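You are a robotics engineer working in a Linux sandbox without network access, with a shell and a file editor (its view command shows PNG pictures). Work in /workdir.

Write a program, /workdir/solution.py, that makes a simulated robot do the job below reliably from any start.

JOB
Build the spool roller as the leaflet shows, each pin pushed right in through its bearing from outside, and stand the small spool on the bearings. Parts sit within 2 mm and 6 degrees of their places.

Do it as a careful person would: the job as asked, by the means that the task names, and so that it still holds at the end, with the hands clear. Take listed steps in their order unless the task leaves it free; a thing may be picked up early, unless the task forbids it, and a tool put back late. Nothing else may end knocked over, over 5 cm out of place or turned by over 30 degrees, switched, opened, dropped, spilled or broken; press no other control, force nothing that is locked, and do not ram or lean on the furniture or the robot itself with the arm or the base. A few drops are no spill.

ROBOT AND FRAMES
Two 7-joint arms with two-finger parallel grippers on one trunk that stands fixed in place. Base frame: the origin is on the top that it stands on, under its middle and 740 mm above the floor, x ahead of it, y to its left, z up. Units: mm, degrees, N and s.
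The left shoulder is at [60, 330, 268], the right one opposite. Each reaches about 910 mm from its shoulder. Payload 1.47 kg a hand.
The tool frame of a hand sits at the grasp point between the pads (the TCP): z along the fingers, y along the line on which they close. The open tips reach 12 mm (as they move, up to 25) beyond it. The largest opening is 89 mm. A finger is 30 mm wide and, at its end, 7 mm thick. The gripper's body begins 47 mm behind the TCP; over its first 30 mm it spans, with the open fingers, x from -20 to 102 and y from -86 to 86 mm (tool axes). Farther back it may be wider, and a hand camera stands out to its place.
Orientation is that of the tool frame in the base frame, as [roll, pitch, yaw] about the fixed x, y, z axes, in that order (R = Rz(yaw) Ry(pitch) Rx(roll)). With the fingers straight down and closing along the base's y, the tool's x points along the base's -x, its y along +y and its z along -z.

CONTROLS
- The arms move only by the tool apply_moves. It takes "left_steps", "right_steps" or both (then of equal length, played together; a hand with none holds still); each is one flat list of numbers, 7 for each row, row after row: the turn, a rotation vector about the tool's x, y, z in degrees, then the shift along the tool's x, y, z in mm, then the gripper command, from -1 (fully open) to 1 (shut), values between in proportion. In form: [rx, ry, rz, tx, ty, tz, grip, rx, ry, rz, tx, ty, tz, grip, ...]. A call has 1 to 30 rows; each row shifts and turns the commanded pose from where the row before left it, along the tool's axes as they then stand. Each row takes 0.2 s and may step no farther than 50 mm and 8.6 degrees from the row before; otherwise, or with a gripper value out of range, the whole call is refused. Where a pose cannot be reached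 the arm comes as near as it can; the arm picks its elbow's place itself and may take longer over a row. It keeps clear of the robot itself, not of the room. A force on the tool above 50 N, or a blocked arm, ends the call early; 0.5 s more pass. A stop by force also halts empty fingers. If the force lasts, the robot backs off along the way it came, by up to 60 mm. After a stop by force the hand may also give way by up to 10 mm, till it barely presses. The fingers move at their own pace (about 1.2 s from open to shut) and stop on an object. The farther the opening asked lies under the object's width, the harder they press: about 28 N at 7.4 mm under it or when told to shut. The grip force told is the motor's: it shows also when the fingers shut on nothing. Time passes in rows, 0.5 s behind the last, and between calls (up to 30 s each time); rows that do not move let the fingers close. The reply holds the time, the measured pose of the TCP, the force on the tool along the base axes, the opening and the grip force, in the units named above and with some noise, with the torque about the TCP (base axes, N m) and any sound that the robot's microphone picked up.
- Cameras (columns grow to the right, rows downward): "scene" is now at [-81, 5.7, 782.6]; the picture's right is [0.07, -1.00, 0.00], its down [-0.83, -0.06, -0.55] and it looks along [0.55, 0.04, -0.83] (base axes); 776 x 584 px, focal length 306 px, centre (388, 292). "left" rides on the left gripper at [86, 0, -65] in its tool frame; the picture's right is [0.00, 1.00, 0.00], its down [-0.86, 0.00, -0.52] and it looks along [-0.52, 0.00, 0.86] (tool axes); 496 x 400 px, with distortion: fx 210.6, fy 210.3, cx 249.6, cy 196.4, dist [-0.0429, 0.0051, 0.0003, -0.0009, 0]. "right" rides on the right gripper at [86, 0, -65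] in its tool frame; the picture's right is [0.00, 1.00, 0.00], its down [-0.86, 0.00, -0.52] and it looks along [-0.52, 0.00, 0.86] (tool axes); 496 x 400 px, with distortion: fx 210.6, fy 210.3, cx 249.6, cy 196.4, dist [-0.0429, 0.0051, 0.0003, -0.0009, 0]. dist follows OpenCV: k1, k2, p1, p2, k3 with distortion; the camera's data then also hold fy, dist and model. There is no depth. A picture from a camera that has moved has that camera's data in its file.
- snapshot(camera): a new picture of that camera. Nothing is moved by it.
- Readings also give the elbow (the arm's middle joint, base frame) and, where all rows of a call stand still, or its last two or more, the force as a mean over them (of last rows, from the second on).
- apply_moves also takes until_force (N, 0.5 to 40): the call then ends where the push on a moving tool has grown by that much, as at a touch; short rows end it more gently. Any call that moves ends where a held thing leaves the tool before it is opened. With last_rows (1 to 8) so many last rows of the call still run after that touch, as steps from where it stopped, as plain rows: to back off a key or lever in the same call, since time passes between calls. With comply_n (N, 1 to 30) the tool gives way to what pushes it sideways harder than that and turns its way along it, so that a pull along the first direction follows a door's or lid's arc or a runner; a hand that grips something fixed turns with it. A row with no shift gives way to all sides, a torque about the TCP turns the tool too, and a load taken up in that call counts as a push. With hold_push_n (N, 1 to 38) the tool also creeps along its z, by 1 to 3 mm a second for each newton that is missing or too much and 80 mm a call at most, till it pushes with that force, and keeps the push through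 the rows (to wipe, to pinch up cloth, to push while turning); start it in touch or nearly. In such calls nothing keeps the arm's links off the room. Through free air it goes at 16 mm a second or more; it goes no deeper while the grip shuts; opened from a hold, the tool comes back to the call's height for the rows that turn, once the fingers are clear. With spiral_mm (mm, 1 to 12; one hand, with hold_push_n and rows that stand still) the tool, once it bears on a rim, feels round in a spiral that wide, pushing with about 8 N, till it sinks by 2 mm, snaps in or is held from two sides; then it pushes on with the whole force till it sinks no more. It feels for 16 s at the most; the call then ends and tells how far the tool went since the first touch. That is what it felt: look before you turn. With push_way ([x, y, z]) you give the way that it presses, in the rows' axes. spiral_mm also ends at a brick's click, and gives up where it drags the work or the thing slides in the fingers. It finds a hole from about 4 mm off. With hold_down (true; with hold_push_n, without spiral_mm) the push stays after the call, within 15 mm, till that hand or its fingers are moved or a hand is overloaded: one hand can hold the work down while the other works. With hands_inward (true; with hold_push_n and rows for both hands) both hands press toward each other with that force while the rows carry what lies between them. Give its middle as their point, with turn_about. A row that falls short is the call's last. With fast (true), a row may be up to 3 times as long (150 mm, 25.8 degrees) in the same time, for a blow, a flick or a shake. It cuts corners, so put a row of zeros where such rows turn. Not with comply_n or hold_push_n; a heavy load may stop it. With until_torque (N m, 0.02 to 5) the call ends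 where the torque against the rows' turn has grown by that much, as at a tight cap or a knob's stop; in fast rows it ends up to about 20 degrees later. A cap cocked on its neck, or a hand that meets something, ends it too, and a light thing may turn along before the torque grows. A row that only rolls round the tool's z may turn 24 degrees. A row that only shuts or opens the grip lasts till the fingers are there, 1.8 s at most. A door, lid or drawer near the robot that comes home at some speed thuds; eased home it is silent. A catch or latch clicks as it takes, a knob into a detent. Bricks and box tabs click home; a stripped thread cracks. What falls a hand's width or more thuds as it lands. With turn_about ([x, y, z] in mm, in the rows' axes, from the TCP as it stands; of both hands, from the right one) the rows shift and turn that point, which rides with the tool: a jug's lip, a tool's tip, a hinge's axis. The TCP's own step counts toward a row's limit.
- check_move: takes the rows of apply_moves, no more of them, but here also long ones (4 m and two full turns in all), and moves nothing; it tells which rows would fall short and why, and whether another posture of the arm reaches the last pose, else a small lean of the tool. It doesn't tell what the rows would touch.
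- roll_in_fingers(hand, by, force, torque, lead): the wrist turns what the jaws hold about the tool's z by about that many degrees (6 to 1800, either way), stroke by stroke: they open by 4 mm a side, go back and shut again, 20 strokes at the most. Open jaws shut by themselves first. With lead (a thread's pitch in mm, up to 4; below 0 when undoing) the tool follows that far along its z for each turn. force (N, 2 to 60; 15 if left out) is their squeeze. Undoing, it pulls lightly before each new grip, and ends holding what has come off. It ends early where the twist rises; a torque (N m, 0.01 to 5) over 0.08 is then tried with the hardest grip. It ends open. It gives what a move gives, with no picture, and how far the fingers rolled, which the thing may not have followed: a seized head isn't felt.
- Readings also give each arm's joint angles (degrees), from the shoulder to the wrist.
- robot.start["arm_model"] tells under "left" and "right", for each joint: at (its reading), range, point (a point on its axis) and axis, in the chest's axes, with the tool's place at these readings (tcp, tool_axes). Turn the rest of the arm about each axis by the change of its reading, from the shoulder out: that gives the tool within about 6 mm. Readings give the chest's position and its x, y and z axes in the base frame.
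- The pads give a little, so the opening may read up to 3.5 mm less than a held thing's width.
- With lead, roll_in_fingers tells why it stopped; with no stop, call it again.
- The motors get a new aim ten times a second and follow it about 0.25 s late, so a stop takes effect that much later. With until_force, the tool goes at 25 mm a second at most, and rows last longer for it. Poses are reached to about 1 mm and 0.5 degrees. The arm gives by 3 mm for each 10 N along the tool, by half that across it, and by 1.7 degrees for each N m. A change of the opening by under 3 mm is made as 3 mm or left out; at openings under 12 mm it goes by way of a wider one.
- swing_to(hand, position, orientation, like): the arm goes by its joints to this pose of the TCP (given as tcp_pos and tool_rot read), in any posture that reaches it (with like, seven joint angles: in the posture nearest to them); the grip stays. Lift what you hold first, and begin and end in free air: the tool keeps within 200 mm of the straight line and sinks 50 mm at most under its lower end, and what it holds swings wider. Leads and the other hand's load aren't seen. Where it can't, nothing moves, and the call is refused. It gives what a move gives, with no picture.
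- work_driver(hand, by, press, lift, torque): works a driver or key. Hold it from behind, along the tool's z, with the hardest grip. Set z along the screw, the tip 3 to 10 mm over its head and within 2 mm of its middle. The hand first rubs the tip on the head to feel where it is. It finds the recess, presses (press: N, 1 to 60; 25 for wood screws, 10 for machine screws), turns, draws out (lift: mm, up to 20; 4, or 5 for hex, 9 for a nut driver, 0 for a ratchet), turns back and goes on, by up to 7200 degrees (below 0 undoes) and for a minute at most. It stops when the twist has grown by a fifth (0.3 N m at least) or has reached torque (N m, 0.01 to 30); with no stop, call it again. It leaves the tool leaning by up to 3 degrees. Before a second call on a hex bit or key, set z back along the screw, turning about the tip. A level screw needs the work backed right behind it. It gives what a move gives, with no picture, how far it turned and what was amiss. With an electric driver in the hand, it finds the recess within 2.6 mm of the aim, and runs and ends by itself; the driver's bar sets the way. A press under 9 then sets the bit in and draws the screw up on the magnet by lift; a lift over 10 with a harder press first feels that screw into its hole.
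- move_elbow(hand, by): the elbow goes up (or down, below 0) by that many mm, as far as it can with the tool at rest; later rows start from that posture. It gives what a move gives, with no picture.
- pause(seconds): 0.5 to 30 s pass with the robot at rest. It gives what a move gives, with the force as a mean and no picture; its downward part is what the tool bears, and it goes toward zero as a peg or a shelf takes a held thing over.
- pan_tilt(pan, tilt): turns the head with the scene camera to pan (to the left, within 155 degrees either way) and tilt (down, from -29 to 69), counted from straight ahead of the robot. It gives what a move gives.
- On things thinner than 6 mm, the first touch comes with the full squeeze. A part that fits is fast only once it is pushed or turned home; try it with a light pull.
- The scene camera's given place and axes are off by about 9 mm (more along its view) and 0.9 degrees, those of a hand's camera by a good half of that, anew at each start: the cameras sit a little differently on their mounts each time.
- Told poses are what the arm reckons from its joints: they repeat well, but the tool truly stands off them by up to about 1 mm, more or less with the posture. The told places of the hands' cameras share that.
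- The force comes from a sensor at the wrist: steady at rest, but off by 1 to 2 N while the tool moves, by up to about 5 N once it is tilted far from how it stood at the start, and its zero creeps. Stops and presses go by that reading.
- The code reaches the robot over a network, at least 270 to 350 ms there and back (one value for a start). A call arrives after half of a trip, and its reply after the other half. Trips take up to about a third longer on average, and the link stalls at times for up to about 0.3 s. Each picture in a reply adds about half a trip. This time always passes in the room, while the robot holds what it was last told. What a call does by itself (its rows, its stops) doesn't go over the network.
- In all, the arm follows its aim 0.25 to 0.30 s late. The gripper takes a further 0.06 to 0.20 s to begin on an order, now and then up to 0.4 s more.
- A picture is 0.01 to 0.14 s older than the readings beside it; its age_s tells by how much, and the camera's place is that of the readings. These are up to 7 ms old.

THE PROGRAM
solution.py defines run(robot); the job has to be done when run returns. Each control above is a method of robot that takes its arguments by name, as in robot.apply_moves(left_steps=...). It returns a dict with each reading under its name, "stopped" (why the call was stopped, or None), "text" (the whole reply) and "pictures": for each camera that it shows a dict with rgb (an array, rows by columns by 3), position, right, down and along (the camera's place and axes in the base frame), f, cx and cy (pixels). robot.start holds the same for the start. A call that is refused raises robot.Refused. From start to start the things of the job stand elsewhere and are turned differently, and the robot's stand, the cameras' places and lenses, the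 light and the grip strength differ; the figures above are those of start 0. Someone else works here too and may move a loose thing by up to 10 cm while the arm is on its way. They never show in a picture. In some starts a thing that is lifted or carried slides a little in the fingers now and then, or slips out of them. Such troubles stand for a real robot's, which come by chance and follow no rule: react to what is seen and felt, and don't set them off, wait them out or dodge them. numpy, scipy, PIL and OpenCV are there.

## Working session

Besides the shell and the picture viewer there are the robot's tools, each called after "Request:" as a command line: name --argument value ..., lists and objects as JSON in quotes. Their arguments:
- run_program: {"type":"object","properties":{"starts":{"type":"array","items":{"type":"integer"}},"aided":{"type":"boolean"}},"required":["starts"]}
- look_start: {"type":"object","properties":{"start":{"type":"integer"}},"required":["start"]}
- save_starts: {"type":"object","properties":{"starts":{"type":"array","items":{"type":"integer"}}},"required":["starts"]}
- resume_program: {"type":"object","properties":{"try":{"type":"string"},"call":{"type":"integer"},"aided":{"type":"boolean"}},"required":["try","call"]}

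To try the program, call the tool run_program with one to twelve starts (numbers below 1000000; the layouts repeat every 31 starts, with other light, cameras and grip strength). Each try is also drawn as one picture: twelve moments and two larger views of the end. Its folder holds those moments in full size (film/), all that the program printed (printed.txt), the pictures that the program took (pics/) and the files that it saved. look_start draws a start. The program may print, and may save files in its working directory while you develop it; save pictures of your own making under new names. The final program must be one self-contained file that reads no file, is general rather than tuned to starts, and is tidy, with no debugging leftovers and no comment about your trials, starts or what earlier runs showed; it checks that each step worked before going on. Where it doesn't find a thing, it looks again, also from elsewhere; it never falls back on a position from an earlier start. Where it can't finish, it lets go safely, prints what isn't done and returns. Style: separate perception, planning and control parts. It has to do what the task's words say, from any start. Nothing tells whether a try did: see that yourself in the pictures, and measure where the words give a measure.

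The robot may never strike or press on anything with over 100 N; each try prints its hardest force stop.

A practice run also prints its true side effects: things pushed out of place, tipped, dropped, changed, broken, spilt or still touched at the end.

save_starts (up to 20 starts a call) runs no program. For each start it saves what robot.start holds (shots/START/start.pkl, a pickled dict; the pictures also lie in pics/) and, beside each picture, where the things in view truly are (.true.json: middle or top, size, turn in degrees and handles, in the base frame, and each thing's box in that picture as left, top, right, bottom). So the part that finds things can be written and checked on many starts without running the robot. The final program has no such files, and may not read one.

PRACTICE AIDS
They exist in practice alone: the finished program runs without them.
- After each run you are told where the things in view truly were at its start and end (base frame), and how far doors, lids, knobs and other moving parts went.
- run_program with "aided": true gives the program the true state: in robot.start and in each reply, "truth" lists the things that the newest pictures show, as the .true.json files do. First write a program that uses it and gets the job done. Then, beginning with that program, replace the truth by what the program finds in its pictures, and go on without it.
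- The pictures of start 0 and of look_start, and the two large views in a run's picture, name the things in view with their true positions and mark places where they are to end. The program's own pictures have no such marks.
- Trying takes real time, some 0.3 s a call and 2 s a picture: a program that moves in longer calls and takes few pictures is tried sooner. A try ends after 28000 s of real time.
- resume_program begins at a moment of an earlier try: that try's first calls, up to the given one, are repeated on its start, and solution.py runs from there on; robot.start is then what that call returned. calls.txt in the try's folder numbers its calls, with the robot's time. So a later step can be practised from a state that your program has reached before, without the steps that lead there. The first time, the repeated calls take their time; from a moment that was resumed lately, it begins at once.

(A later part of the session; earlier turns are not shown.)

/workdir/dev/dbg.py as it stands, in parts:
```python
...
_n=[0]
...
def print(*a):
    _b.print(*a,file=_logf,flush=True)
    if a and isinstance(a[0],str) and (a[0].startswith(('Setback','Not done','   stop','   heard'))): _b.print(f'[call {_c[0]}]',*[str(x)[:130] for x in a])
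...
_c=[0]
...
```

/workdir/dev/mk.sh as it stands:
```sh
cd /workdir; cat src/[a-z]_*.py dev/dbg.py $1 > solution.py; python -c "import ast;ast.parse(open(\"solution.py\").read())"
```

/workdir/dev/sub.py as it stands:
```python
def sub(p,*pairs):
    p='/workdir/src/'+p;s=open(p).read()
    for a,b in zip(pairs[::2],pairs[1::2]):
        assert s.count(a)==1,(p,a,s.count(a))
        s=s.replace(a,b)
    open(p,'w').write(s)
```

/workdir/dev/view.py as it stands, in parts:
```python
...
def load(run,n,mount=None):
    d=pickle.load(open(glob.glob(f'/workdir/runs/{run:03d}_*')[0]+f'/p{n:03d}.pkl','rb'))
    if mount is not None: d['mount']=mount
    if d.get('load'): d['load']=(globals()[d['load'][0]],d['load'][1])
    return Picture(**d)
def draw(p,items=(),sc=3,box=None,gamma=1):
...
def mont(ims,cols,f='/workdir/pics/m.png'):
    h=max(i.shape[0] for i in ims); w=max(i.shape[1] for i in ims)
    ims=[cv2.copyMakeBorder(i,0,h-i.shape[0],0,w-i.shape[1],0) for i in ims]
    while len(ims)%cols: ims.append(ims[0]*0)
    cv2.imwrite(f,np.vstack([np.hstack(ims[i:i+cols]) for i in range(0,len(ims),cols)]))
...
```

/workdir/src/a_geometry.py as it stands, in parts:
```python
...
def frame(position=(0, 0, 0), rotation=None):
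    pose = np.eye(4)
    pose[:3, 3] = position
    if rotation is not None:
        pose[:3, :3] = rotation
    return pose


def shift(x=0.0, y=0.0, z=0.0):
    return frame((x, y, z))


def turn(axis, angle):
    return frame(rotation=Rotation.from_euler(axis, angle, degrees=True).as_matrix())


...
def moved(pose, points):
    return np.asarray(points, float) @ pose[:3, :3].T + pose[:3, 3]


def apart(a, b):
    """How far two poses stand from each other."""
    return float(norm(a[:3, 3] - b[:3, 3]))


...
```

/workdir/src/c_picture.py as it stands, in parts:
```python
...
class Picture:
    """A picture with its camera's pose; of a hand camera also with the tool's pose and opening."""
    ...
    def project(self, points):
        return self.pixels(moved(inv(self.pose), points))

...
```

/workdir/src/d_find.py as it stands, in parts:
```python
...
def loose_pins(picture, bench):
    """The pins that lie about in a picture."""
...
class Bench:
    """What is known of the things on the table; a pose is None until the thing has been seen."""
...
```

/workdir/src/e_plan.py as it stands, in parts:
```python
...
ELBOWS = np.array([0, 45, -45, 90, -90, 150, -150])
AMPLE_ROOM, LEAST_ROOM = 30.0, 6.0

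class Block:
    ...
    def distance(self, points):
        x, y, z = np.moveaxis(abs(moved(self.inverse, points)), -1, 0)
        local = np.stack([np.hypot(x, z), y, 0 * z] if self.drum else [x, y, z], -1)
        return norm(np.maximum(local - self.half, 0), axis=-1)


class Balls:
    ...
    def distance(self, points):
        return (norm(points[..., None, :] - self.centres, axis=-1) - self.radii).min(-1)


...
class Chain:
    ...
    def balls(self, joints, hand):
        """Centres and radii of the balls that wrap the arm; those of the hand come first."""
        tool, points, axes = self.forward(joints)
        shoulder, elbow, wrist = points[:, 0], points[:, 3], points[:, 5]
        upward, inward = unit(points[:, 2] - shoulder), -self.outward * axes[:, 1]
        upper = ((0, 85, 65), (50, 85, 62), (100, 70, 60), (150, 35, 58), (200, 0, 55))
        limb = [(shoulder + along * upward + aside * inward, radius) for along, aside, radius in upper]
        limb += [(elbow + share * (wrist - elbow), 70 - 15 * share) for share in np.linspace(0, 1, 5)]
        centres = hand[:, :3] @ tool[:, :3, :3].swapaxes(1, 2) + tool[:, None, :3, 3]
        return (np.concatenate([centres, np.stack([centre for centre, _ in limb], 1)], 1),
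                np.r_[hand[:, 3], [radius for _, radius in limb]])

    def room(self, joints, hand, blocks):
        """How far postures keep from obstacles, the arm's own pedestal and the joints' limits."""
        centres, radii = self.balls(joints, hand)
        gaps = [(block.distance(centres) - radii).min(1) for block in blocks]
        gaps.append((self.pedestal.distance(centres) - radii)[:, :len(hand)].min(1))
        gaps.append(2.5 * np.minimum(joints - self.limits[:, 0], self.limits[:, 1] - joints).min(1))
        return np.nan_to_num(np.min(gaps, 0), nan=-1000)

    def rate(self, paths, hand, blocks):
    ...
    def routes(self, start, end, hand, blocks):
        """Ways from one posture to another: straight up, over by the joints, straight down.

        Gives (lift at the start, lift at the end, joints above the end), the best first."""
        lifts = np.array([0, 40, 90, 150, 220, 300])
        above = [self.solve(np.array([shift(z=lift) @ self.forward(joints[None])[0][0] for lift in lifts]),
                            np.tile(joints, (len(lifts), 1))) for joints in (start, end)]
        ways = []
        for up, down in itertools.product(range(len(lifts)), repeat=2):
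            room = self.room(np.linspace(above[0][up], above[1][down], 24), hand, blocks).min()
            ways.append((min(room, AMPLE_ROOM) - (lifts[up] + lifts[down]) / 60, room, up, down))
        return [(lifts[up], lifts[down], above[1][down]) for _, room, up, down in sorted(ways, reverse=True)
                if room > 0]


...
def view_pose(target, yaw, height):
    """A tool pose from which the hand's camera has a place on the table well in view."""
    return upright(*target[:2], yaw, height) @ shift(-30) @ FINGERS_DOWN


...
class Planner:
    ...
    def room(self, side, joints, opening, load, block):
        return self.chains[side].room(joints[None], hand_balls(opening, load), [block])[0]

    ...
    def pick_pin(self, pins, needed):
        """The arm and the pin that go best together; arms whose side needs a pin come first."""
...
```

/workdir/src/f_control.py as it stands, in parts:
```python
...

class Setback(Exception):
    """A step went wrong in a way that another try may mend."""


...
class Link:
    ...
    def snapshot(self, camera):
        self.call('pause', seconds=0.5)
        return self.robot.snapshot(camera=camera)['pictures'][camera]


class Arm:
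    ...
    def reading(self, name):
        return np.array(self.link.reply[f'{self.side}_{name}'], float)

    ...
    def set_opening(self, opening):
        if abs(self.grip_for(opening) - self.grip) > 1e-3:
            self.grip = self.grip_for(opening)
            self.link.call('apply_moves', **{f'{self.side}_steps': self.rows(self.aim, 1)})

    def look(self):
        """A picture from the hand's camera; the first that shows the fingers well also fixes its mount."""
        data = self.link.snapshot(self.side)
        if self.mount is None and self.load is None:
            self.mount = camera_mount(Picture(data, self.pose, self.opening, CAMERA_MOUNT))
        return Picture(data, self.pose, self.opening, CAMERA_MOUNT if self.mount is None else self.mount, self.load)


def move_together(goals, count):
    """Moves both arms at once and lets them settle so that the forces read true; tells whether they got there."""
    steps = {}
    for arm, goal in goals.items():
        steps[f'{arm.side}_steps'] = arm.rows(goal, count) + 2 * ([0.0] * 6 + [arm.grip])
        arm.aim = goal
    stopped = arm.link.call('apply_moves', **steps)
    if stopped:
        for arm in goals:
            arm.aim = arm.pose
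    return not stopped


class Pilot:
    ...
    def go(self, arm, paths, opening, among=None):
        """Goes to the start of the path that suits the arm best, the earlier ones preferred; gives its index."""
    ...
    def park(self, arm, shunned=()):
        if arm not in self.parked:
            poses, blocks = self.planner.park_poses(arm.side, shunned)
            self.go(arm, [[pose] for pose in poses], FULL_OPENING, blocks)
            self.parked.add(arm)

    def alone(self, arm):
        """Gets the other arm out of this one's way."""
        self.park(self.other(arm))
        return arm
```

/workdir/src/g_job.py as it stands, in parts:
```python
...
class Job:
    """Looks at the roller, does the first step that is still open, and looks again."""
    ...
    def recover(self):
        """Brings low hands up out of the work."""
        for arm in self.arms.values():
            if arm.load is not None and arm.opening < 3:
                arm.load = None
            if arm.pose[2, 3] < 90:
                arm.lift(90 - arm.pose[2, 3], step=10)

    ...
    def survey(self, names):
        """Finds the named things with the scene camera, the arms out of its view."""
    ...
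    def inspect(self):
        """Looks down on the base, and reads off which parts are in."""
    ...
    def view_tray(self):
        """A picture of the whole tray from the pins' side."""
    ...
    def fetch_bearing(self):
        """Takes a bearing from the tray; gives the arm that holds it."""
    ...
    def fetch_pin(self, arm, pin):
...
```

View /workdir/pics/m.png

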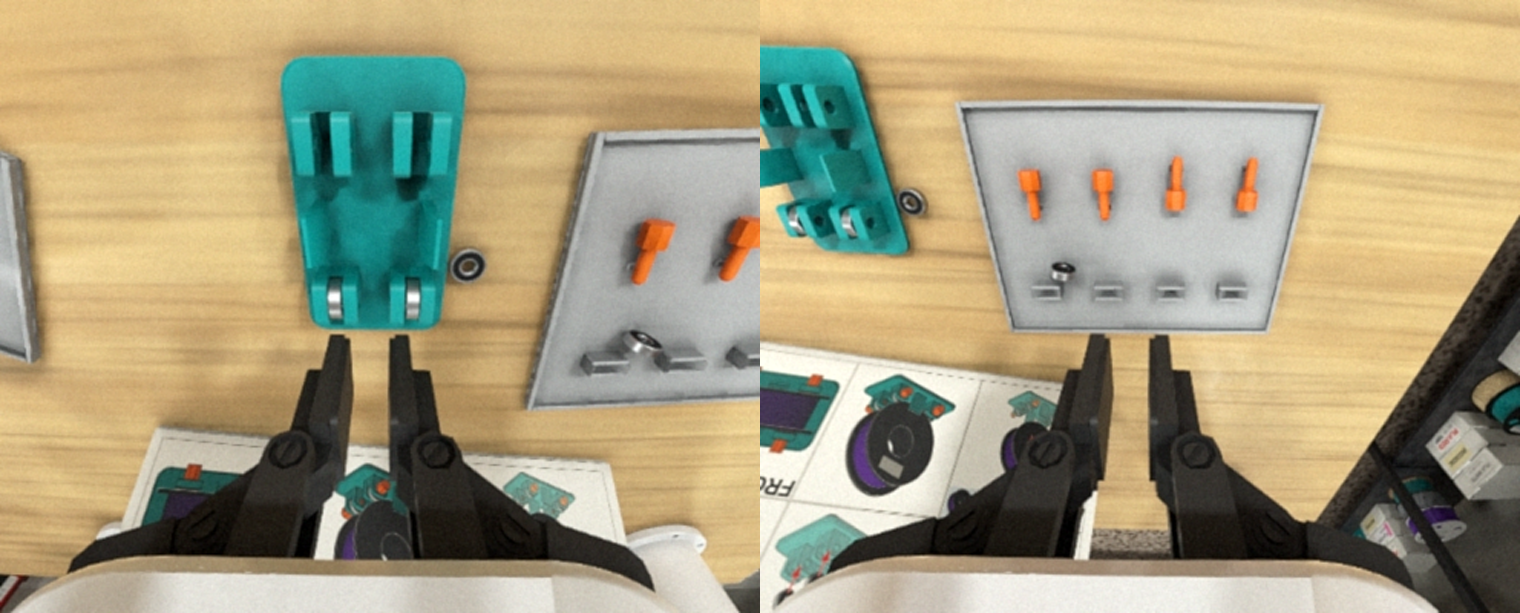

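```bash
cd /workdir; cp -r src bak/src_030; cat > /tmp/e.py <<'E'
exec(open('/workdir/dev/sub.py').read())
sub('e_plan.py',
"upper = ((0, 85, 65), (50, 85, 62), (100, 70, 60)","upper = ((0, 77, 62), (50, 80, 61), (100, 70, 60)",
'''    def room(self, joints, hand, blocks):
        """How far postures keep from obstacles, the arm's own pedestal and the joints' limits."""
        centres, radii = self.balls(joints, hand)
        gaps = [(block.distance(centres) - radii).min(1) for block in blocks]
        gaps.append((self.pedestal.distance(centres) - radii)[:, :len(hand)].min(1))
        gaps.append(2.5 * np.minimum(joints - self.limits[:, 0], self.limits[:, 1] - joints).min(1))
        return np.nan_to_num(np.min(gaps, 0), nan=-1000)
''','''    def room(self, joints, hand, blocks, leaving=False):
        """How far postures keep from obstacles, the arm's own pedestal and the joints' limits.

        When leaving the first posture, a part of the limb that comes no nearer than it is there has room enough."""
        centres, radii = self.balls(joints, hand)
        gaps = np.array([block.distance(centres) - radii for block in blocks])
        if leaving:
            limb = gaps[..., len(hand):]
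            limb[limb > limb[:, :1] - 2] = AMPLE_ROOM
        own = (self.pedestal.distance(centres) - radii)[:, :len(hand)].min(1)
        limits = 2.5 * np.minimum(joints - self.limits[:, 0], self.limits[:, 1] - joints).min(1)
        return np.nan_to_num(np.min([gaps.min((0, 2)), own, limits], 0), nan=-1000)
''',
"room = self.room(np.linspace(above[0][up], above[1][down], 24), hand, blocks).min()",
"room = self.room(np.linspace(above[0][up], above[1][down], 24), hand, blocks, leaving=True).min()",
"AMPLE_ROOM, LEAST_ROOM = 30.0, 6.0","AMPLE_ROOM = 30.0")
sub('f_control.py',
'''    if stopped:
        for arm in goals:
            arm.aim = arm.pose
    return not stopped''','''    for arm in goals:
        if stopped or apart(arm.pose, arm.aim) > 4 + MOST_GIVE * norm(arm.reading('ft_force')):
            arm.aim = arm.pose
    return not stopped''',
'''class Setback(Exception):''','''MOST_GIVE = 1.3    # mm for each N; a hand farther off its aim than this explains has been given a new aim


class Setback(Exception):''')
E
python /tmp/e.py; grep -n LEAST_ROOM src/*.py
cat > dev/drop.py <<'E'

import json
def run(robot):
    j=Job(robot); b=j.bench
    b.survey(Picture(robot.start['pictures']['scene']),['leaflet'])
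    j.survey(list(b.KINDS)); j.inspect()
    rng=np.random.default_rng(int(abs(b.base[0,3]*1000))%9973)
    def drop(arm,src):
        for _ in range(20):
            s=rng.uniform(0.05,1.1); dst=moved(b.base,[rng.choice([-40,40]),rng.choice([-21,21]),0])
            xy=src[:2]+(dst-src)[:2]*s
            goal=shift(*xy,rng.uniform(100,130))@turn('z',rng.uniform(-40,40))@frame(rotation=arm.aim[:3,:3])
            try: j.pilot.go(arm,[[goal]],arm.opening); break
            except Setback: pass
        arm.set_opening(arm.opening+10); arm.load=None
        _b.print('dropped at',xy.round())
    for k in range(4):
        try: arm=j.fetch_bearing()
        except Setback as e: _b.print(e); j.recover(); continue
        drop(arm,arm.taken_at[:3,3])
    for k in range(3):
        try:
            pins=loose_pins(j.view_tray(),b)
            pins=[p for p in pins if abs((inv(b.tray)@p)[1,3]+40)<14]
            side,pin=j.planner.pick_pin(pins,['right']); arm=j.pilot.alone(j.arms[side]); j.fetch_pin(arm,pin)
        except Setback as e: _b.print(e); j.recover(); continue
        drop(arm,arm.taken_at[:3,3])
    _b.print('READY at call',_c[0])
    for a in j.arms.values(): j.pilot.park(a)
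    r=robot.snapshot(camera='scene'); T=[t for t in r['truth'] if t['name'] in('skate bearing','axle pin')]
    _pk.dump(dict(truth=r['truth'],bench={k:v for k,v in vars(b).items()},scene=r['pictures']['scene']),open('state.pkl','wb'))
    arm=j.pilot.alone(j.arms['right']); shots=[]
    def shot(tag):
        arm.look(); shots.append((_n[0],tag))
    j.view_tray(); shots.append((_n[0],'tray')); j.inspect(); shots.append((_n[0],'base'))
    arm.set_opening(30)
    for k,t in enumerate(T):
        _b.print(t['name'],t['centre'],t['yaw'],t['tilt'])
        c=np.array(t['centre'])
        if c[2]<-5 or (t['name']=='axle pin' and t['tilt']==90 and c[2]==11 and k%2): continue
        for yaw in (0,60):
            try:
                j.pilot.go(arm,[[view_pose(c,yaw+y,85)] for y in (0,-120,120)],30); shot(k)
            except Setback as e: _b.print(e)
    _pk.dump(shots,open('shots.pkl','wb'))
E
sh dev/mk.sh dev/drop.py
```

```text
(no output)
```

Request:
run_program --starts '[5,17,0,23,26,29]' --aided true

```text
start 5: the program ran to its end; ended at 326 s after 197 calls; force stops 0; side effects: none; picture: runs/033_start5/film.png
truly, at the start (base frame, mm): roller base middle [472.0, -70.0, 22.0], turned 87.0 degrees; skate bearing middle [400.0, -406.0, 21.0], turned 90.0 degrees; axle pin middle [495.0, -405.0, 11.0], turned 90.0 degrees; skate bearing middle [399.0, -350.0, 21.0], turned 90.0 degrees; axle pin middle [494.0, -349.0, 11.0], turned 90.0 degrees; skate bearing middle [399.0, -294.0, 21.0], turned 90.0 degrees; axle pin middle [484.0, -294.0, 11.0], turned 90.0 degrees; skate bearing middle [398.0, -238.0, 21.0], turned 90.0 degrees; axle pin middle [483.0, -238.0, 11.0], turned 90.0 degrees; small spool middle [474.0, 215.0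, 76.0], turned 54.0 degrees; roller parts tray middle [449.0, -322.0, 9.0], turned 90.0 degrees; leaflet middle [181.0, -31.0, 133.0], turned 90.0 degrees; small spool tray middle [474.0, 215.0, 8.0], turned 54.0 degrees
truly, at the end (base frame, mm): roller base middle [472.0, -70.0, 22.0], turned 87.0 degrees; skate bearing middle [457.0, -1.0, 20.0], turned 98.0 degrees; axle pin middle [476.0, -71.0, 23.0], turned -29.0 degrees; skate bearing middle [416.0, -213.0, 8.0], turned 115.0 degrees; axle pin middle [493.0, -350.0, 11.0], turned 90.0 degrees; skate bearing middle [409.0, -260.0, 15.0], turned 81.0 degrees; axle pin middle [424.0, -273.0, 11.0], turned -35.0 degrees; skate bearing middle [485.0, -71.0, 13.0], turned -78.0 degrees; axle pin middle [586.0, -165.0, 7.0], turned 30.0 degrees; small spool middle [474.0, 215.0, 76.0], turned 54.0 degrees; roller parts tray middle [448.0, -322.0, 9.0], turned 90.0 degrees; small spool tray middle [474.0, 215.0, 8.0], turned 54.0 degrees; leaflet middle [181.0, -31.0, 133.0], turned 90.0 degrees
dropped at [ 496. -104.]
dropped at [ 411. -258.]
dropped at [ 429. -206.]
dropped at [457.  -0.]
[call 96]    heard 96 heard: thud
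dropped at [ 501. -190.]
dropped at [ 495. -153.]
dropped at [ 448. -106.]
READY at call 128
skate bearing [457.0, -1.0, 20.0] 98.0 90
axle pin [476.0, -71.0, 23.0] -29.0 90
skate bearing [416.0, -213.0, 8.0] 115.0 0
axle pin [493.0, -350.0, 11.0] 90.0 90
skate bearing [409.0, -260.0, 15.0] 81.0 90
axle pin [424.0, -273.0, 11.0] -35.0 90
skate bearing [485.0, -71.0, 13.0] -78.0 180
axle pin [586.0, -165.0, 7.0] 30.0 90

start 17: the program ran to its end; ended at 272 s after 171 calls; force stops 0; side effects: none; picture: runs/033_start17/film.png
truly, at the start (base frame, mm): roller base middle [506.0, -23.0, 22.0], turned 93.0 degrees; skate bearing middle [422.0, -386.0, 21.0], turned 98.0 degrees; axle pin middle [516.0, -373.0, 11.0], turned 98.0 degrees; skate bearing middle [414.0, -330.0, 21.0], turned 98.0 degrees; axle pin middle [508.0, -317.0, 11.0], turned 98.0 degrees; skate bearing middle [406.0, -275.0, 21.0], turned 98.0 degrees; axle pin middle [490.0, -263.0, 11.0], turned 98.0 degrees; skate bearing middle [399.0, -219.0, 21.0], turned 98.0 degrees; axle pin middle [483.0, -208.0, 11.0], turned 98.0 degrees; small spool middle [492.0, 235.0, 76.0], turned 103.0 degrees; roller parts tray middle [460.0, -296.0, 9.0], turned 98.0 degrees; leaflet middle [204.0, -13.0, 133.0], turned 90.0 degrees; small spool tray middle [492.0, 235.0, 8.0], turned 103.0 degrees
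truly, at the end (base frame, mm): roller base middle [506.0, -23.0, 22.0], turned 93.0 degrees; skate bearing middle [421.0, -385.0, 21.0], turned 97.0 degrees; axle pin middle [508.0, -162.0, 13.0], turned 131.0 degrees; skate bearing middle [460.0, -102.0, 11.0], turned 132.0 degrees; axle pin middle [508.0, -317.0, 11.0], turned 98.0 degrees; skate bearing middle [432.0, -228.0, 15.0], turned 116.0 degrees; axle pin middle [478.0, -290.0, 10.0], turned 104.0 degrees; skate bearing middle [469.0, -26.0, 20.0], turned 82.0 degrees; axle pin middle [483.0, -207.0, 11.0], turned 98.0 degrees; small spool middle [492.0, 235.0, 76.0], turned 103.0 degrees; leaflet middle [204.0, -13.0, 133.0], turned 90.0 degrees; roller parts tray middle [460.0, -295.0, 9.0], turned 98.0 degrees; small spool tray middle [492.0, 235.0, 8.0], turned 103.0 degrees
dropped at [468. -26.]
dropped at [ 433. -228.]
[call 55]    heard 55 heard: thud
dropped at [ 459. -102.]
[call 66]    stop 66 stopped in row 4 (right hand): the held thing left the tool; the commanded pose is now the measured one
the right hand did not get there: stopped in row 4 (right hand): the held thing left the tool; the commanded pose is now the measured one
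the pin is not where it was
dropped at [ 510. -178.]
the fingers met something on their way to the pin
READY at call 104
skate bearing [421.0, -385.0, 21.0] 97.0 90
axle pin [508.0, -162.0, 13.0] 131.0 95
skate bearing [460.0, -102.0, 11.0] 132.0 90
axle pin [508.0, -317.0, 11.0] 98.0 90
skate bearing [432.0, -228.0, 15.0] 116.0 90
axle pin [478.0, -290.0, 10.0] 104.0 81
skate bearing [469.0, -26.0, 20.0] 82.0 90
axle pin [483.0, -207.0, 11.0] 98.0 90

start 0: the program ran to its end; ended at 221 s after 133 calls; force stops 0; side effects: none; picture: runs/033_start0/film.png
truly, at the start (base frame, mm): roller base middle [445.0, 103.0, 22.0], turned 48.0 degrees; skate bearing middle [144.0, -148.0, 21.0], turned 51.0 degrees; axle pin middle [217.0, -208.0, 11.0], turned 51.0 degrees; skate bearing middle [179.0, -104.0, 21.0], turned 51.0 degrees; axle pin middle [253.0, -164.0, 11.0], turned 51.0 degrees; skate bearing middle [214.0, -61.0, 21.0], turned 51.0 degrees; axle pin middle [280.0, -114.0, 11.0], turned 51.0 degrees; skate bearing middle [250.0, -17.0, 21.0], turned 51.0 degrees; axle pin middle [316.0, -71.0, 11.0], turned 51.0 degrees; small spool middle [659.0, 259.0, 76.0], turned 21.0 degrees; leaflet middle [223.0, 274.0, 133.0], turned 51.0 degrees; roller parts tray middle [235.0, -114.0, 9.0], turned 51.0 degrees
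truly, at the end (base frame, mm): 
dropped at [357.  44.]
dropped at [257. -24.]
dropped at [250. -40.]
dropped at [352.  41.]
dropped at [436. 112.]
dropped at [357. -27.]
dropped at [298. -62.]
READY at call 124

start 23: the program ran to its end; ended at 310 s after 191 calls; force stops 0; side effects: none; picture: runs/033_start23/film.png
truly, at the start (base frame, mm): roller base middle [514.0, -28.0, 22.0], turned 56.0 degrees; skate bearing middle [408.0, -411.0, 21.0], turned 95.0 degrees; axle pin middle [503.0, -403.0, 11.0], turned 95.0 degrees; skate bearing middle [403.0, -355.0, 21.0], turned 95.0 degrees; axle pin middle [498.0, -347.0, 11.0], turned 95.0 degrees; skate bearing middle [399.0, -299.0, 21.0], turned 95.0 degrees; axle pin middle [483.0, -292.0, 11.0], turned 95.0 degrees; skate bearing middle [394.0, -244.0, 21.0], turned 95.0 degrees; axle pin middle [478.0, -236.0, 11.0], turned 95.0 degrees; small spool middle [480.0, 244.0, 76.0], turned 108.0 degrees; leaflet middle [196.0, -31.0, 133.0], turned 81.0 degrees; roller parts tray middle [451.0, -323.0, 9.0], turned 95.0 degrees; small spool tray middle [480.0, 244.0, 8.0], turned 108.0 degrees
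truly, at the end (base frame, mm): roller base middle [514.0, -28.0, 22.0], turned 56.0 degrees; skate bearing middle [304.0, -24.0, 11.0], turned 171.0 degrees; axle pin middle [534.0, -420.0, 10.0], turned 51.0 degrees; skate bearing middle [413.0, -330.0, 15.0], turned 86.0 degrees; axle pin middle [517.0, -30.0, 16.0], turned 167.0 degrees; skate bearing middle [474.0, -206.0, 8.0], turned -132.0 degrees; axle pin middle [454.0, -278.0, 11.0], turned -131.0 degrees; skate bearing middle [432.0, -215.0, 8.0], turned 113.0 degrees; axle pin middle [479.0, -234.0, 11.0], turned 95.0 degrees; small spool middle [480.0, 244.0, 76.0], turned 108.0 degrees; roller parts tray middle [451.0, -323.0, 9.0], turned 95.0 degrees; leaflet middle [196.0, -31.0, 133.0], turned 81.0 degrees; small spool tray middle [480.0, 244.0, 8.0], turned 108.0 degrees
dropped at [ 407. -225.]
dropped at [ 406. -279.]
dropped at [ 413. -330.]
dropped at [499. -60.]
dropped at [ 512. -255.]
dropped at [ 488. -372.]
dropped at [509. -73.]
READY at call 122
skate bearing [304.0, -24.0, 11.0] 171.0 90
axle pin [534.0, -420.0, 10.0] 51.0 81
skate bearing [413.0, -330.0, 15.0] 86.0 90
axle pin [517.0, -30.0, 16.0] 167.0 90
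skate bearing [474.0, -206.0, 8.0] -132.0 180
axle pin [454.0, -278.0, 11.0] -131.0 90
skate bearing [432.0, -215.0, 8.0] 113.0 180
axle pin [479.0, -234.0, 11.0] 95.0 90

start 26: the program ran to its end; ended at 243 s after 133 calls; force stops 0; side effects: none; picture: runs/033_start26/film.png
truly, at the start (base frame, mm): roller base middle [515.0, 77.0, 22.0], turned 101.0 degrees; skate bearing middle [419.0, -306.0, 21.0], turned 94.0 degrees; axle pin middle [514.0, -300.0, 11.0], turned 94.0 degrees; skate bearing middle [415.0, -250.0, 21.0], turned 94.0 degrees; axle pin middle [510.0, -244.0, 11.0], turned 94.0 degrees; skate bearing middle [411.0, -194.0, 21.0], turned 94.0 degrees; axle pin middle [496.0, -189.0, 11.0], turned 94.0 degrees; skate bearing middle [408.0, -139.0, 21.0], turned 94.0 degrees; axle pin middle [492.0, -133.0, 11.0], turned 94.0 degrees; small spool middle [457.0, 369.0, 76.0], turned 64.0 degrees; leaflet middle [209.0, 75.0, 133.0], turned 88.0 degrees; roller parts tray middle [463.0, -219.0, 9.0], turned 94.0 degrees; small spool tray middle [457.0, 369.0, 8.0], turned 64.0 degrees
truly, at the end (base frame, mm): 
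dropped at [516.   6.]
dropped at [ 428. -128.]
dropped at [496.  14.]
dropped at [ 454. -164.]
dropped at [ 493. -265.]
dropped at [505.  -5.]
[call 124]    heard 124 heard: thud
dropped at [530. -35.]
READY at call 124

start 29: the program ran to its end; ended at 309 s after 195 calls; force stops 0; side effects: none; picture: runs/033_start29/film.png
truly, at the start (base frame, mm): roller base middle [410.0, 66.0, 22.0], turned 31.0 degrees; skate bearing middle [155.0, -138.0, 21.0], turned 38.0 degrees; axle pin middle [213.0, -213.0, 11.0], turned 38.0 degrees; skate bearing middle [199.0, -104.0, 21.0], turned 38.0 degrees; axle pin middle [257.0, -178.0, 11.0], turned 38.0 degrees; skate bearing middle [243.0, -69.0, 21.0], turned 38.0 degrees; axle pin middle [295.0, -136.0, 11.0], turned 38.0 degrees; skate bearing middle [287.0, -34.0, 21.0], turned 38.0 degrees; axle pin middle [339.0, -101.0, 11.0], turned 38.0 degrees; small spool middle [617.0, 227.0, 76.0], turned 18.0 degrees; leaflet middle [237.0, 235.0, 133.0], turned 59.0 degrees; roller parts tray middle [252.0, -126.0, 9.0], turned 38.0 degrees; small spool tray middle [617.0, 227.0, 8.0], turned 18.0 degrees
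truly, at the end (base frame, mm): roller base middle [410.0, 66.0, 22.0], turned 31.0 degrees; skate bearing middle [432.0, -65.0, 4.0], turned -175.0 degrees; axle pin middle [213.0, -213.0, 11.0], turned 38.0 degrees; skate bearing middle [325.0, 12.0, 4.0], turned 27.0 degrees; axle pin middle [231.0, -87.0, 10.0], turned 39.0 degrees; skate bearing middle [348.0, 99.0, 4.0], turned -102.0 degrees; axle pin middle [343.0, 17.0, 10.0], turned -149.0 degrees; skate bearing middle [334.0, -10.0, 9.0], turned -57.0 degrees; axle pin middle [544.0, -12.0, 7.0], turned -137.0 degrees; small spool middle [617.0, 227.0, 76.0], turned 18.0 degrees; small spool tray middle [617.0, 227.0, 8.0], turned 18.0 degrees; roller parts tray middle [251.0, -126.0, 9.0], turned 38.0 degrees; leaflet middle [237.0, 235.0, 133.0], turned 59.0 degrees
[call 22]    stop 22 stopped (right hand): the held thing left the tool; the commanded pose is now the measured one
[call 22]    heard 22 heard: thud
dropped at [398.  71.]
dropped at [376.  76.]
dropped at [366.  13.]
dropped at [356.   5.]
[call 92]    heard 92 heard: thud
dropped at [357.  35.]
dropped at [423.  10.]
the pin is not where it was
READY at call 117
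skate bearing [432.0, -65.0, 4.0] -175.0 0
axle pin [213.0, -213.0, 11.0] 38.0 90
skate bearing [325.0, 12.0, 4.0] 27.0 0
axle pin [231.0, -87.0, 10.0] 39.0 81
skate bearing [348.0, 99.0, 4.0] -102.0 0
axle pin [343.0, 17.0, 10.0] -149.0 95
skate bearing [334.0, -10.0, 9.0] -57.0 35
axle pin [544.0, -12.0, 7.0] -137.0 90
```

```bash
cd /workdir; python - <<'E'
import pickle,cv2,numpy as np
rows=[]
for s in (5,17,0,23,26,29):
    d=pickle.load(open(f'runs/033_start{s}/state.pkl','rb')); sh=pickle.load(open(f'runs/033_start{s}/shots.pkl','rb'))
    print(s,len(d['truth']),sh)
    ims=[pickle.load(open(f'runs/033_start{s}/p{n:03d}.pkl','rb'))['data']['rgb'][:300] for n,_ in sh[:2]]
    rows.append(np.hstack(ims)[...,::-1])
cv2.imwrite('pics/m.png',np.vstack([np.hstack(rows[i:i+2]) for i in (0,2,4)]))
E
```

```text
5 12 [(19, 'tray'), (20, 'base'), (21, 0), (22, 0), (23, 1), (24, 1), (25, 2), (26, 2), (27, 4), (28, 4), (29, 6), (30, 6), (31, 7), (32, 7)]
17 13 [(18, 'tray'), (19, 'base'), (20, 0), (21, 0), (22, 1), (23, 1), (24, 2), (25, 2), (26, 4), (27, 4), (28, 5), (29, 5), (30, 6), (31, 6)]
0 0 [(19, 'tray'), (20, 'base')]
23 12 [(19, 'tray'), (20, 'base'), (21, 0), (22, 0), (23, 1), (24, 1), (25, 2), (26, 2), (27, 3), (28, 3), (29, 4), (30, 4), (31, 6), (32, 6)]
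26 0 [(18, 'tray'), (19, 'base')]
29 12 [(19, 'tray'), (20, 'base'), (21, 0), (22, 0), (23, 2), (24, 2), (25, 3), (26, 3), (27, 4), (28, 4), (29, 5), (30, 5), (31, 6), (32, 6), (33, 7), (34, 7)]
```

View /workdir/pics/m.png

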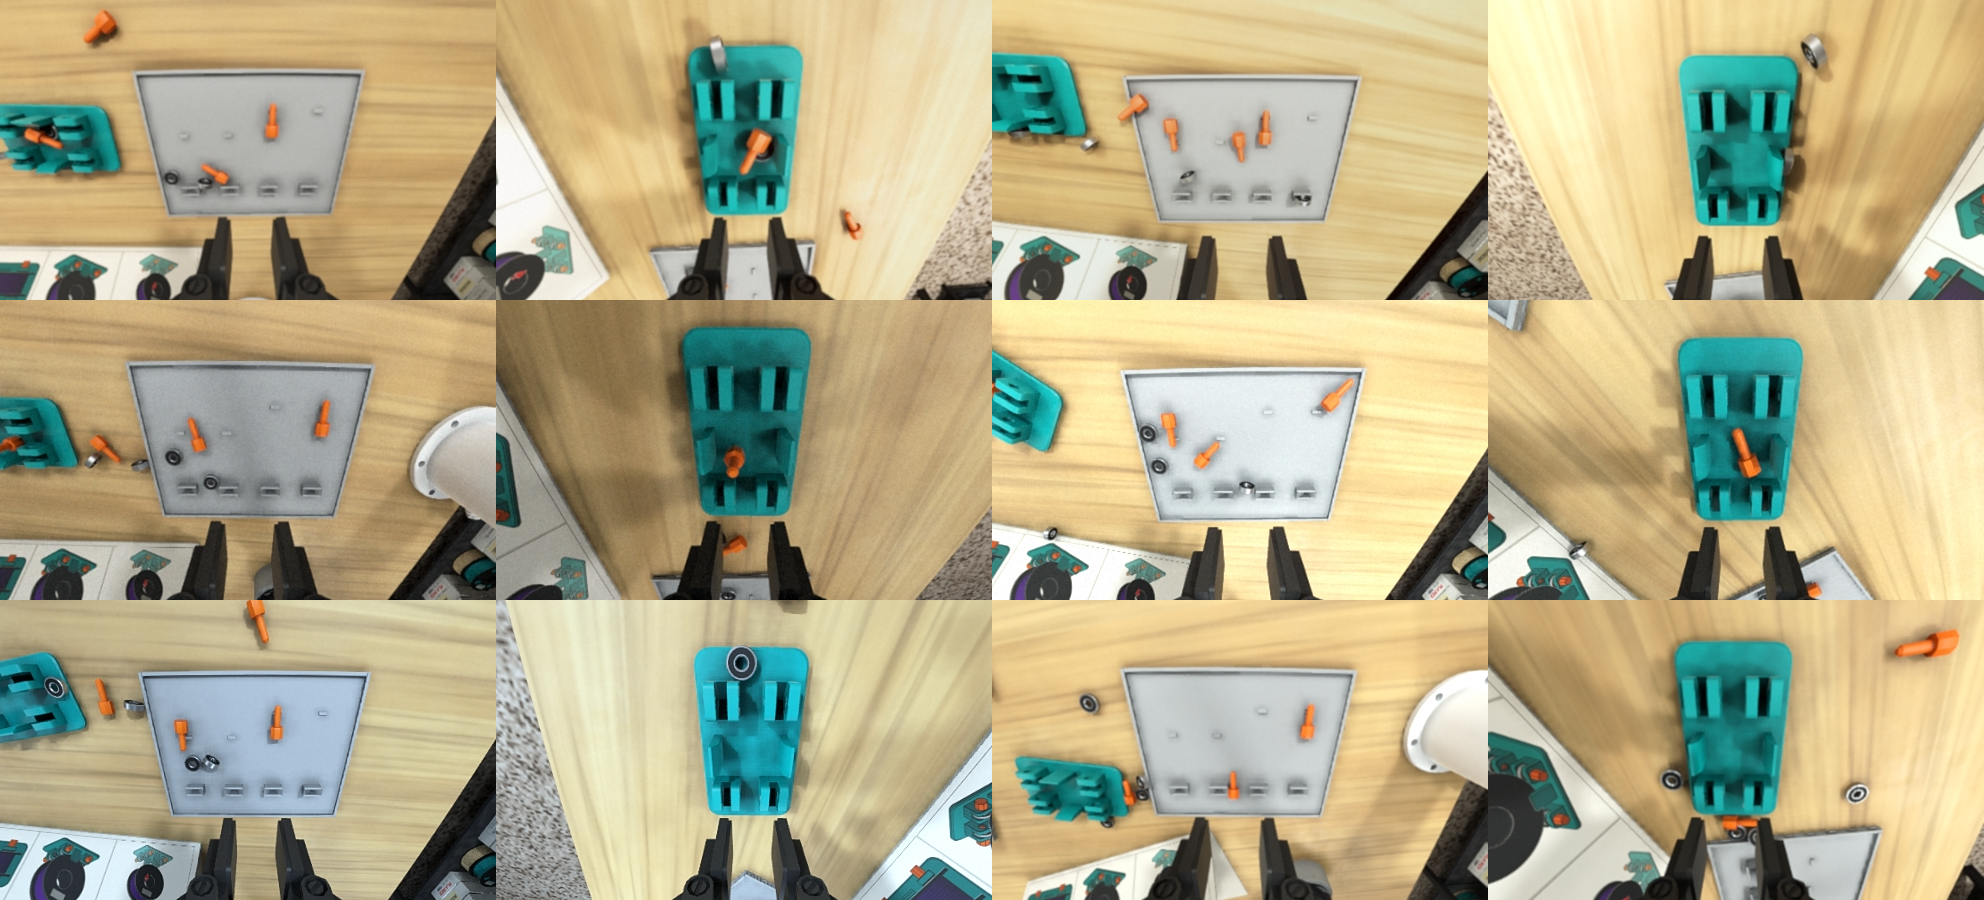

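```bash
cd /workdir; cat > dev/s0.py <<'E'
exec(open('/workdir/dev/view.py').read())
def ldx(r,n):
    d=pickle.load(open(f'/workdir/runs/{r}/p{n:03d}.pkl','rb'))
    if d.get('load'): d['load']=(globals()[d['load'][0]],d['load'][1])
    return Picture(**d)
def cases(name,prefix='03[3-4]'):
    for r in sorted(glob.glob(f'/workdir/runs/{prefix}_*/shots.pkl')):
        r=r.split('/')[-2]; d=pickle.load(open(f'/workdir/runs/{r}/state.pkl','rb')); sh=pickle.load(open(f'/workdir/runs/{r}/shots.pkl','rb'))
        b=Bench(); vars(b).update(d['bench'])
        T=[t for t in d['truth'] if t['name'] in('skate bearing','axle pin')]
        for k,t in enumerate(T):
            ps=[ldx(r,n) for n,tag in sh if tag==k]
            if ps and name in t['name']: yield r,b,t,ps
def crop(p,c,items=(),h=30,sc=4):
    u=p.project(np.array([c],float))[0]
    return draw(p,items,sc,[max(u[0]-h,0),max(u[1]-h,0),u[0]+h,u[1]+h])
if __name__=='__main__' and len(sys.argv)>1 and sys.argv[0].endswith('s0.py'):
    ims=[]
    for r,b,t,ps in cases(sys.argv[1]):
        print(r,t['centre'],t['yaw'],t['tilt']); ims+=[crop(p,t['centre']) for p in ps]
    mont(ims,8)
E
python dev/s0.py bearing
```

```text
033_start17 [421.0, -385.0, 21.0] 97.0 90
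033_start17 [460.0, -102.0, 11.0] 132.0 90
033_start17 [432.0, -228.0, 15.0] 116.0 90
033_start17 [469.0, -26.0, 20.0] 82.0 90
033_start23 [304.0, -24.0, 11.0] 171.0 90
033_start23 [413.0, -330.0, 15.0] 86.0 90
033_start23 [474.0, -206.0, 8.0] -132.0 180
033_start23 [432.0, -215.0, 8.0] 113.0 180
033_start29 [432.0, -65.0, 4.0] -175.0 0
033_start29 [325.0, 12.0, 4.0] 27.0 0
033_start29 [348.0, 99.0, 4.0] -102.0 0
033_start29 [334.0, -10.0, 9.0] -57.0 35
033_start5 [457.0, -1.0, 20.0] 98.0 90
033_start5 [416.0, -213.0, 8.0] 115.0 0
033_start5 [409.0, -260.0, 15.0] 81.0 90
033_start5 [485.0, -71.0, 13.0] -78.0 180
```

View /workdir/pics/m.png

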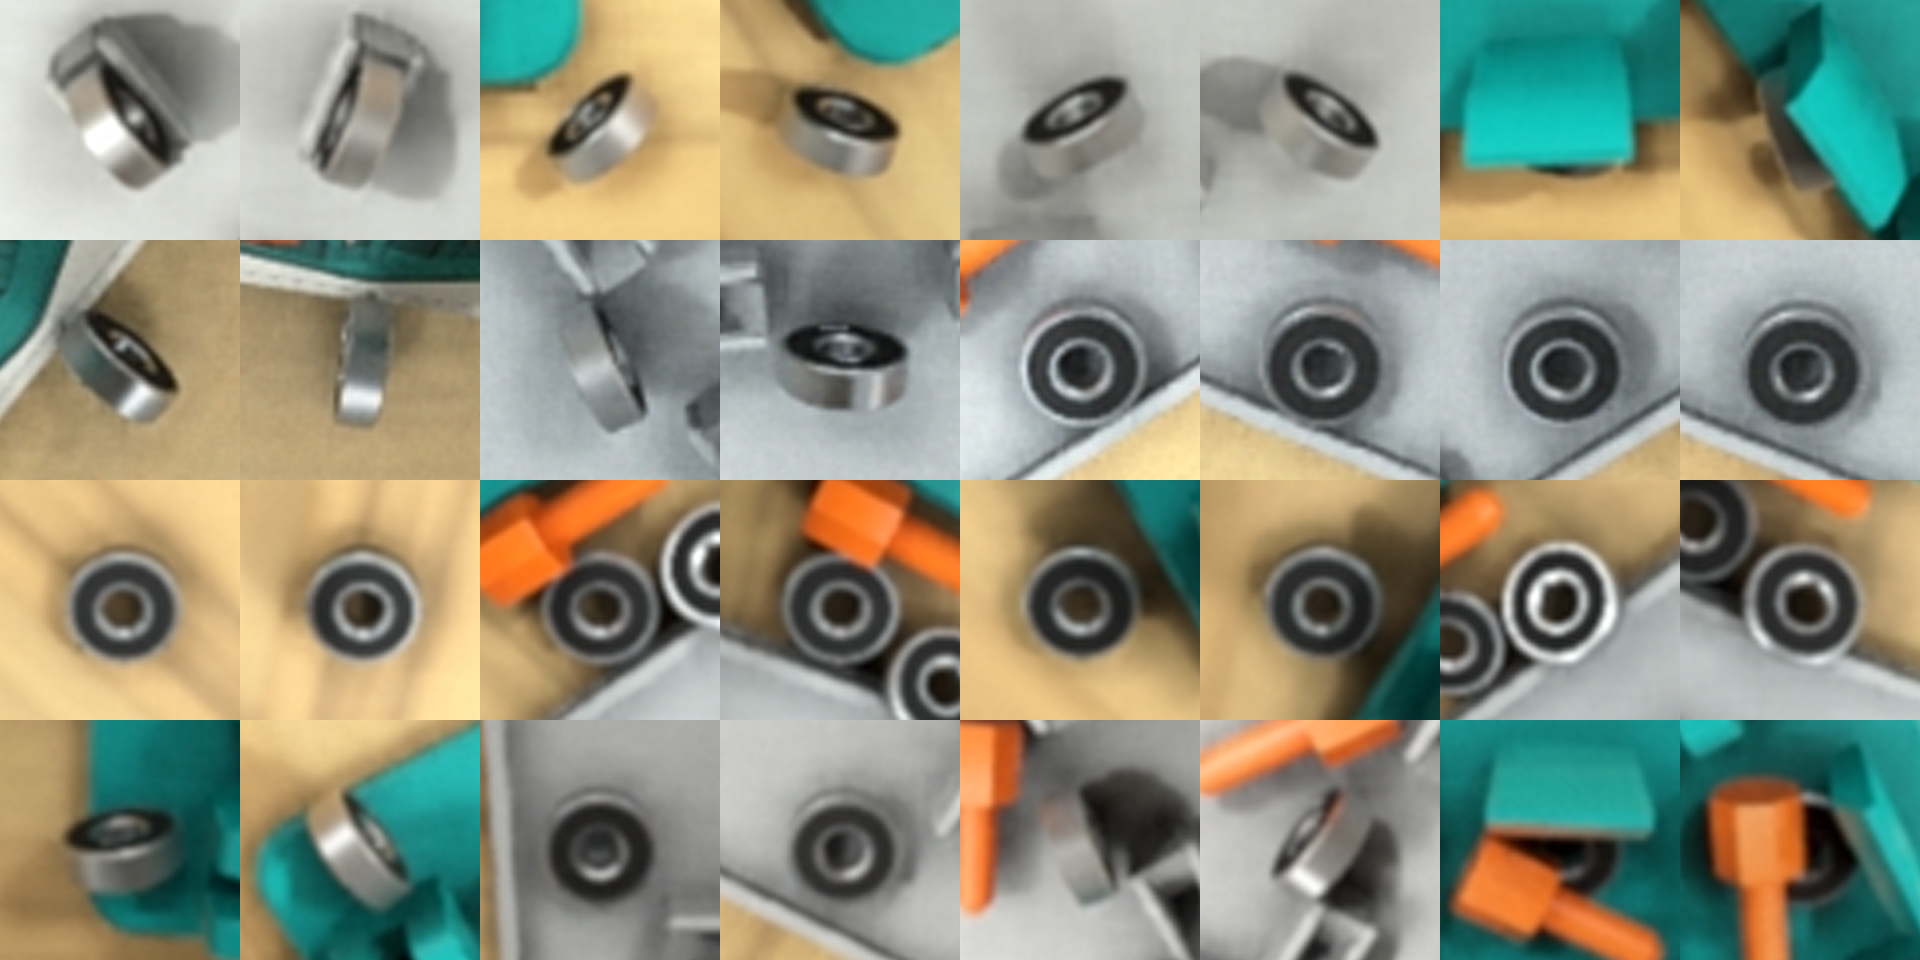

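```bash
cd /workdir; python dev/s0.py pin
```

```text
033_start17 [508.0, -162.0, 13.0] 131.0 95
033_start17 [478.0, -290.0, 10.0] 104.0 81
033_start23 [534.0, -420.0, 10.0] 51.0 81
033_start23 [517.0, -30.0, 16.0] 167.0 90
033_start29 [231.0, -87.0, 10.0] 39.0 81
033_start29 [343.0, 17.0, 10.0] -149.0 95
033_start29 [544.0, -12.0, 7.0] -137.0 90
033_start5 [476.0, -71.0, 23.0] -29.0 90
033_start5 [586.0, -165.0, 7.0] 30.0 90
```

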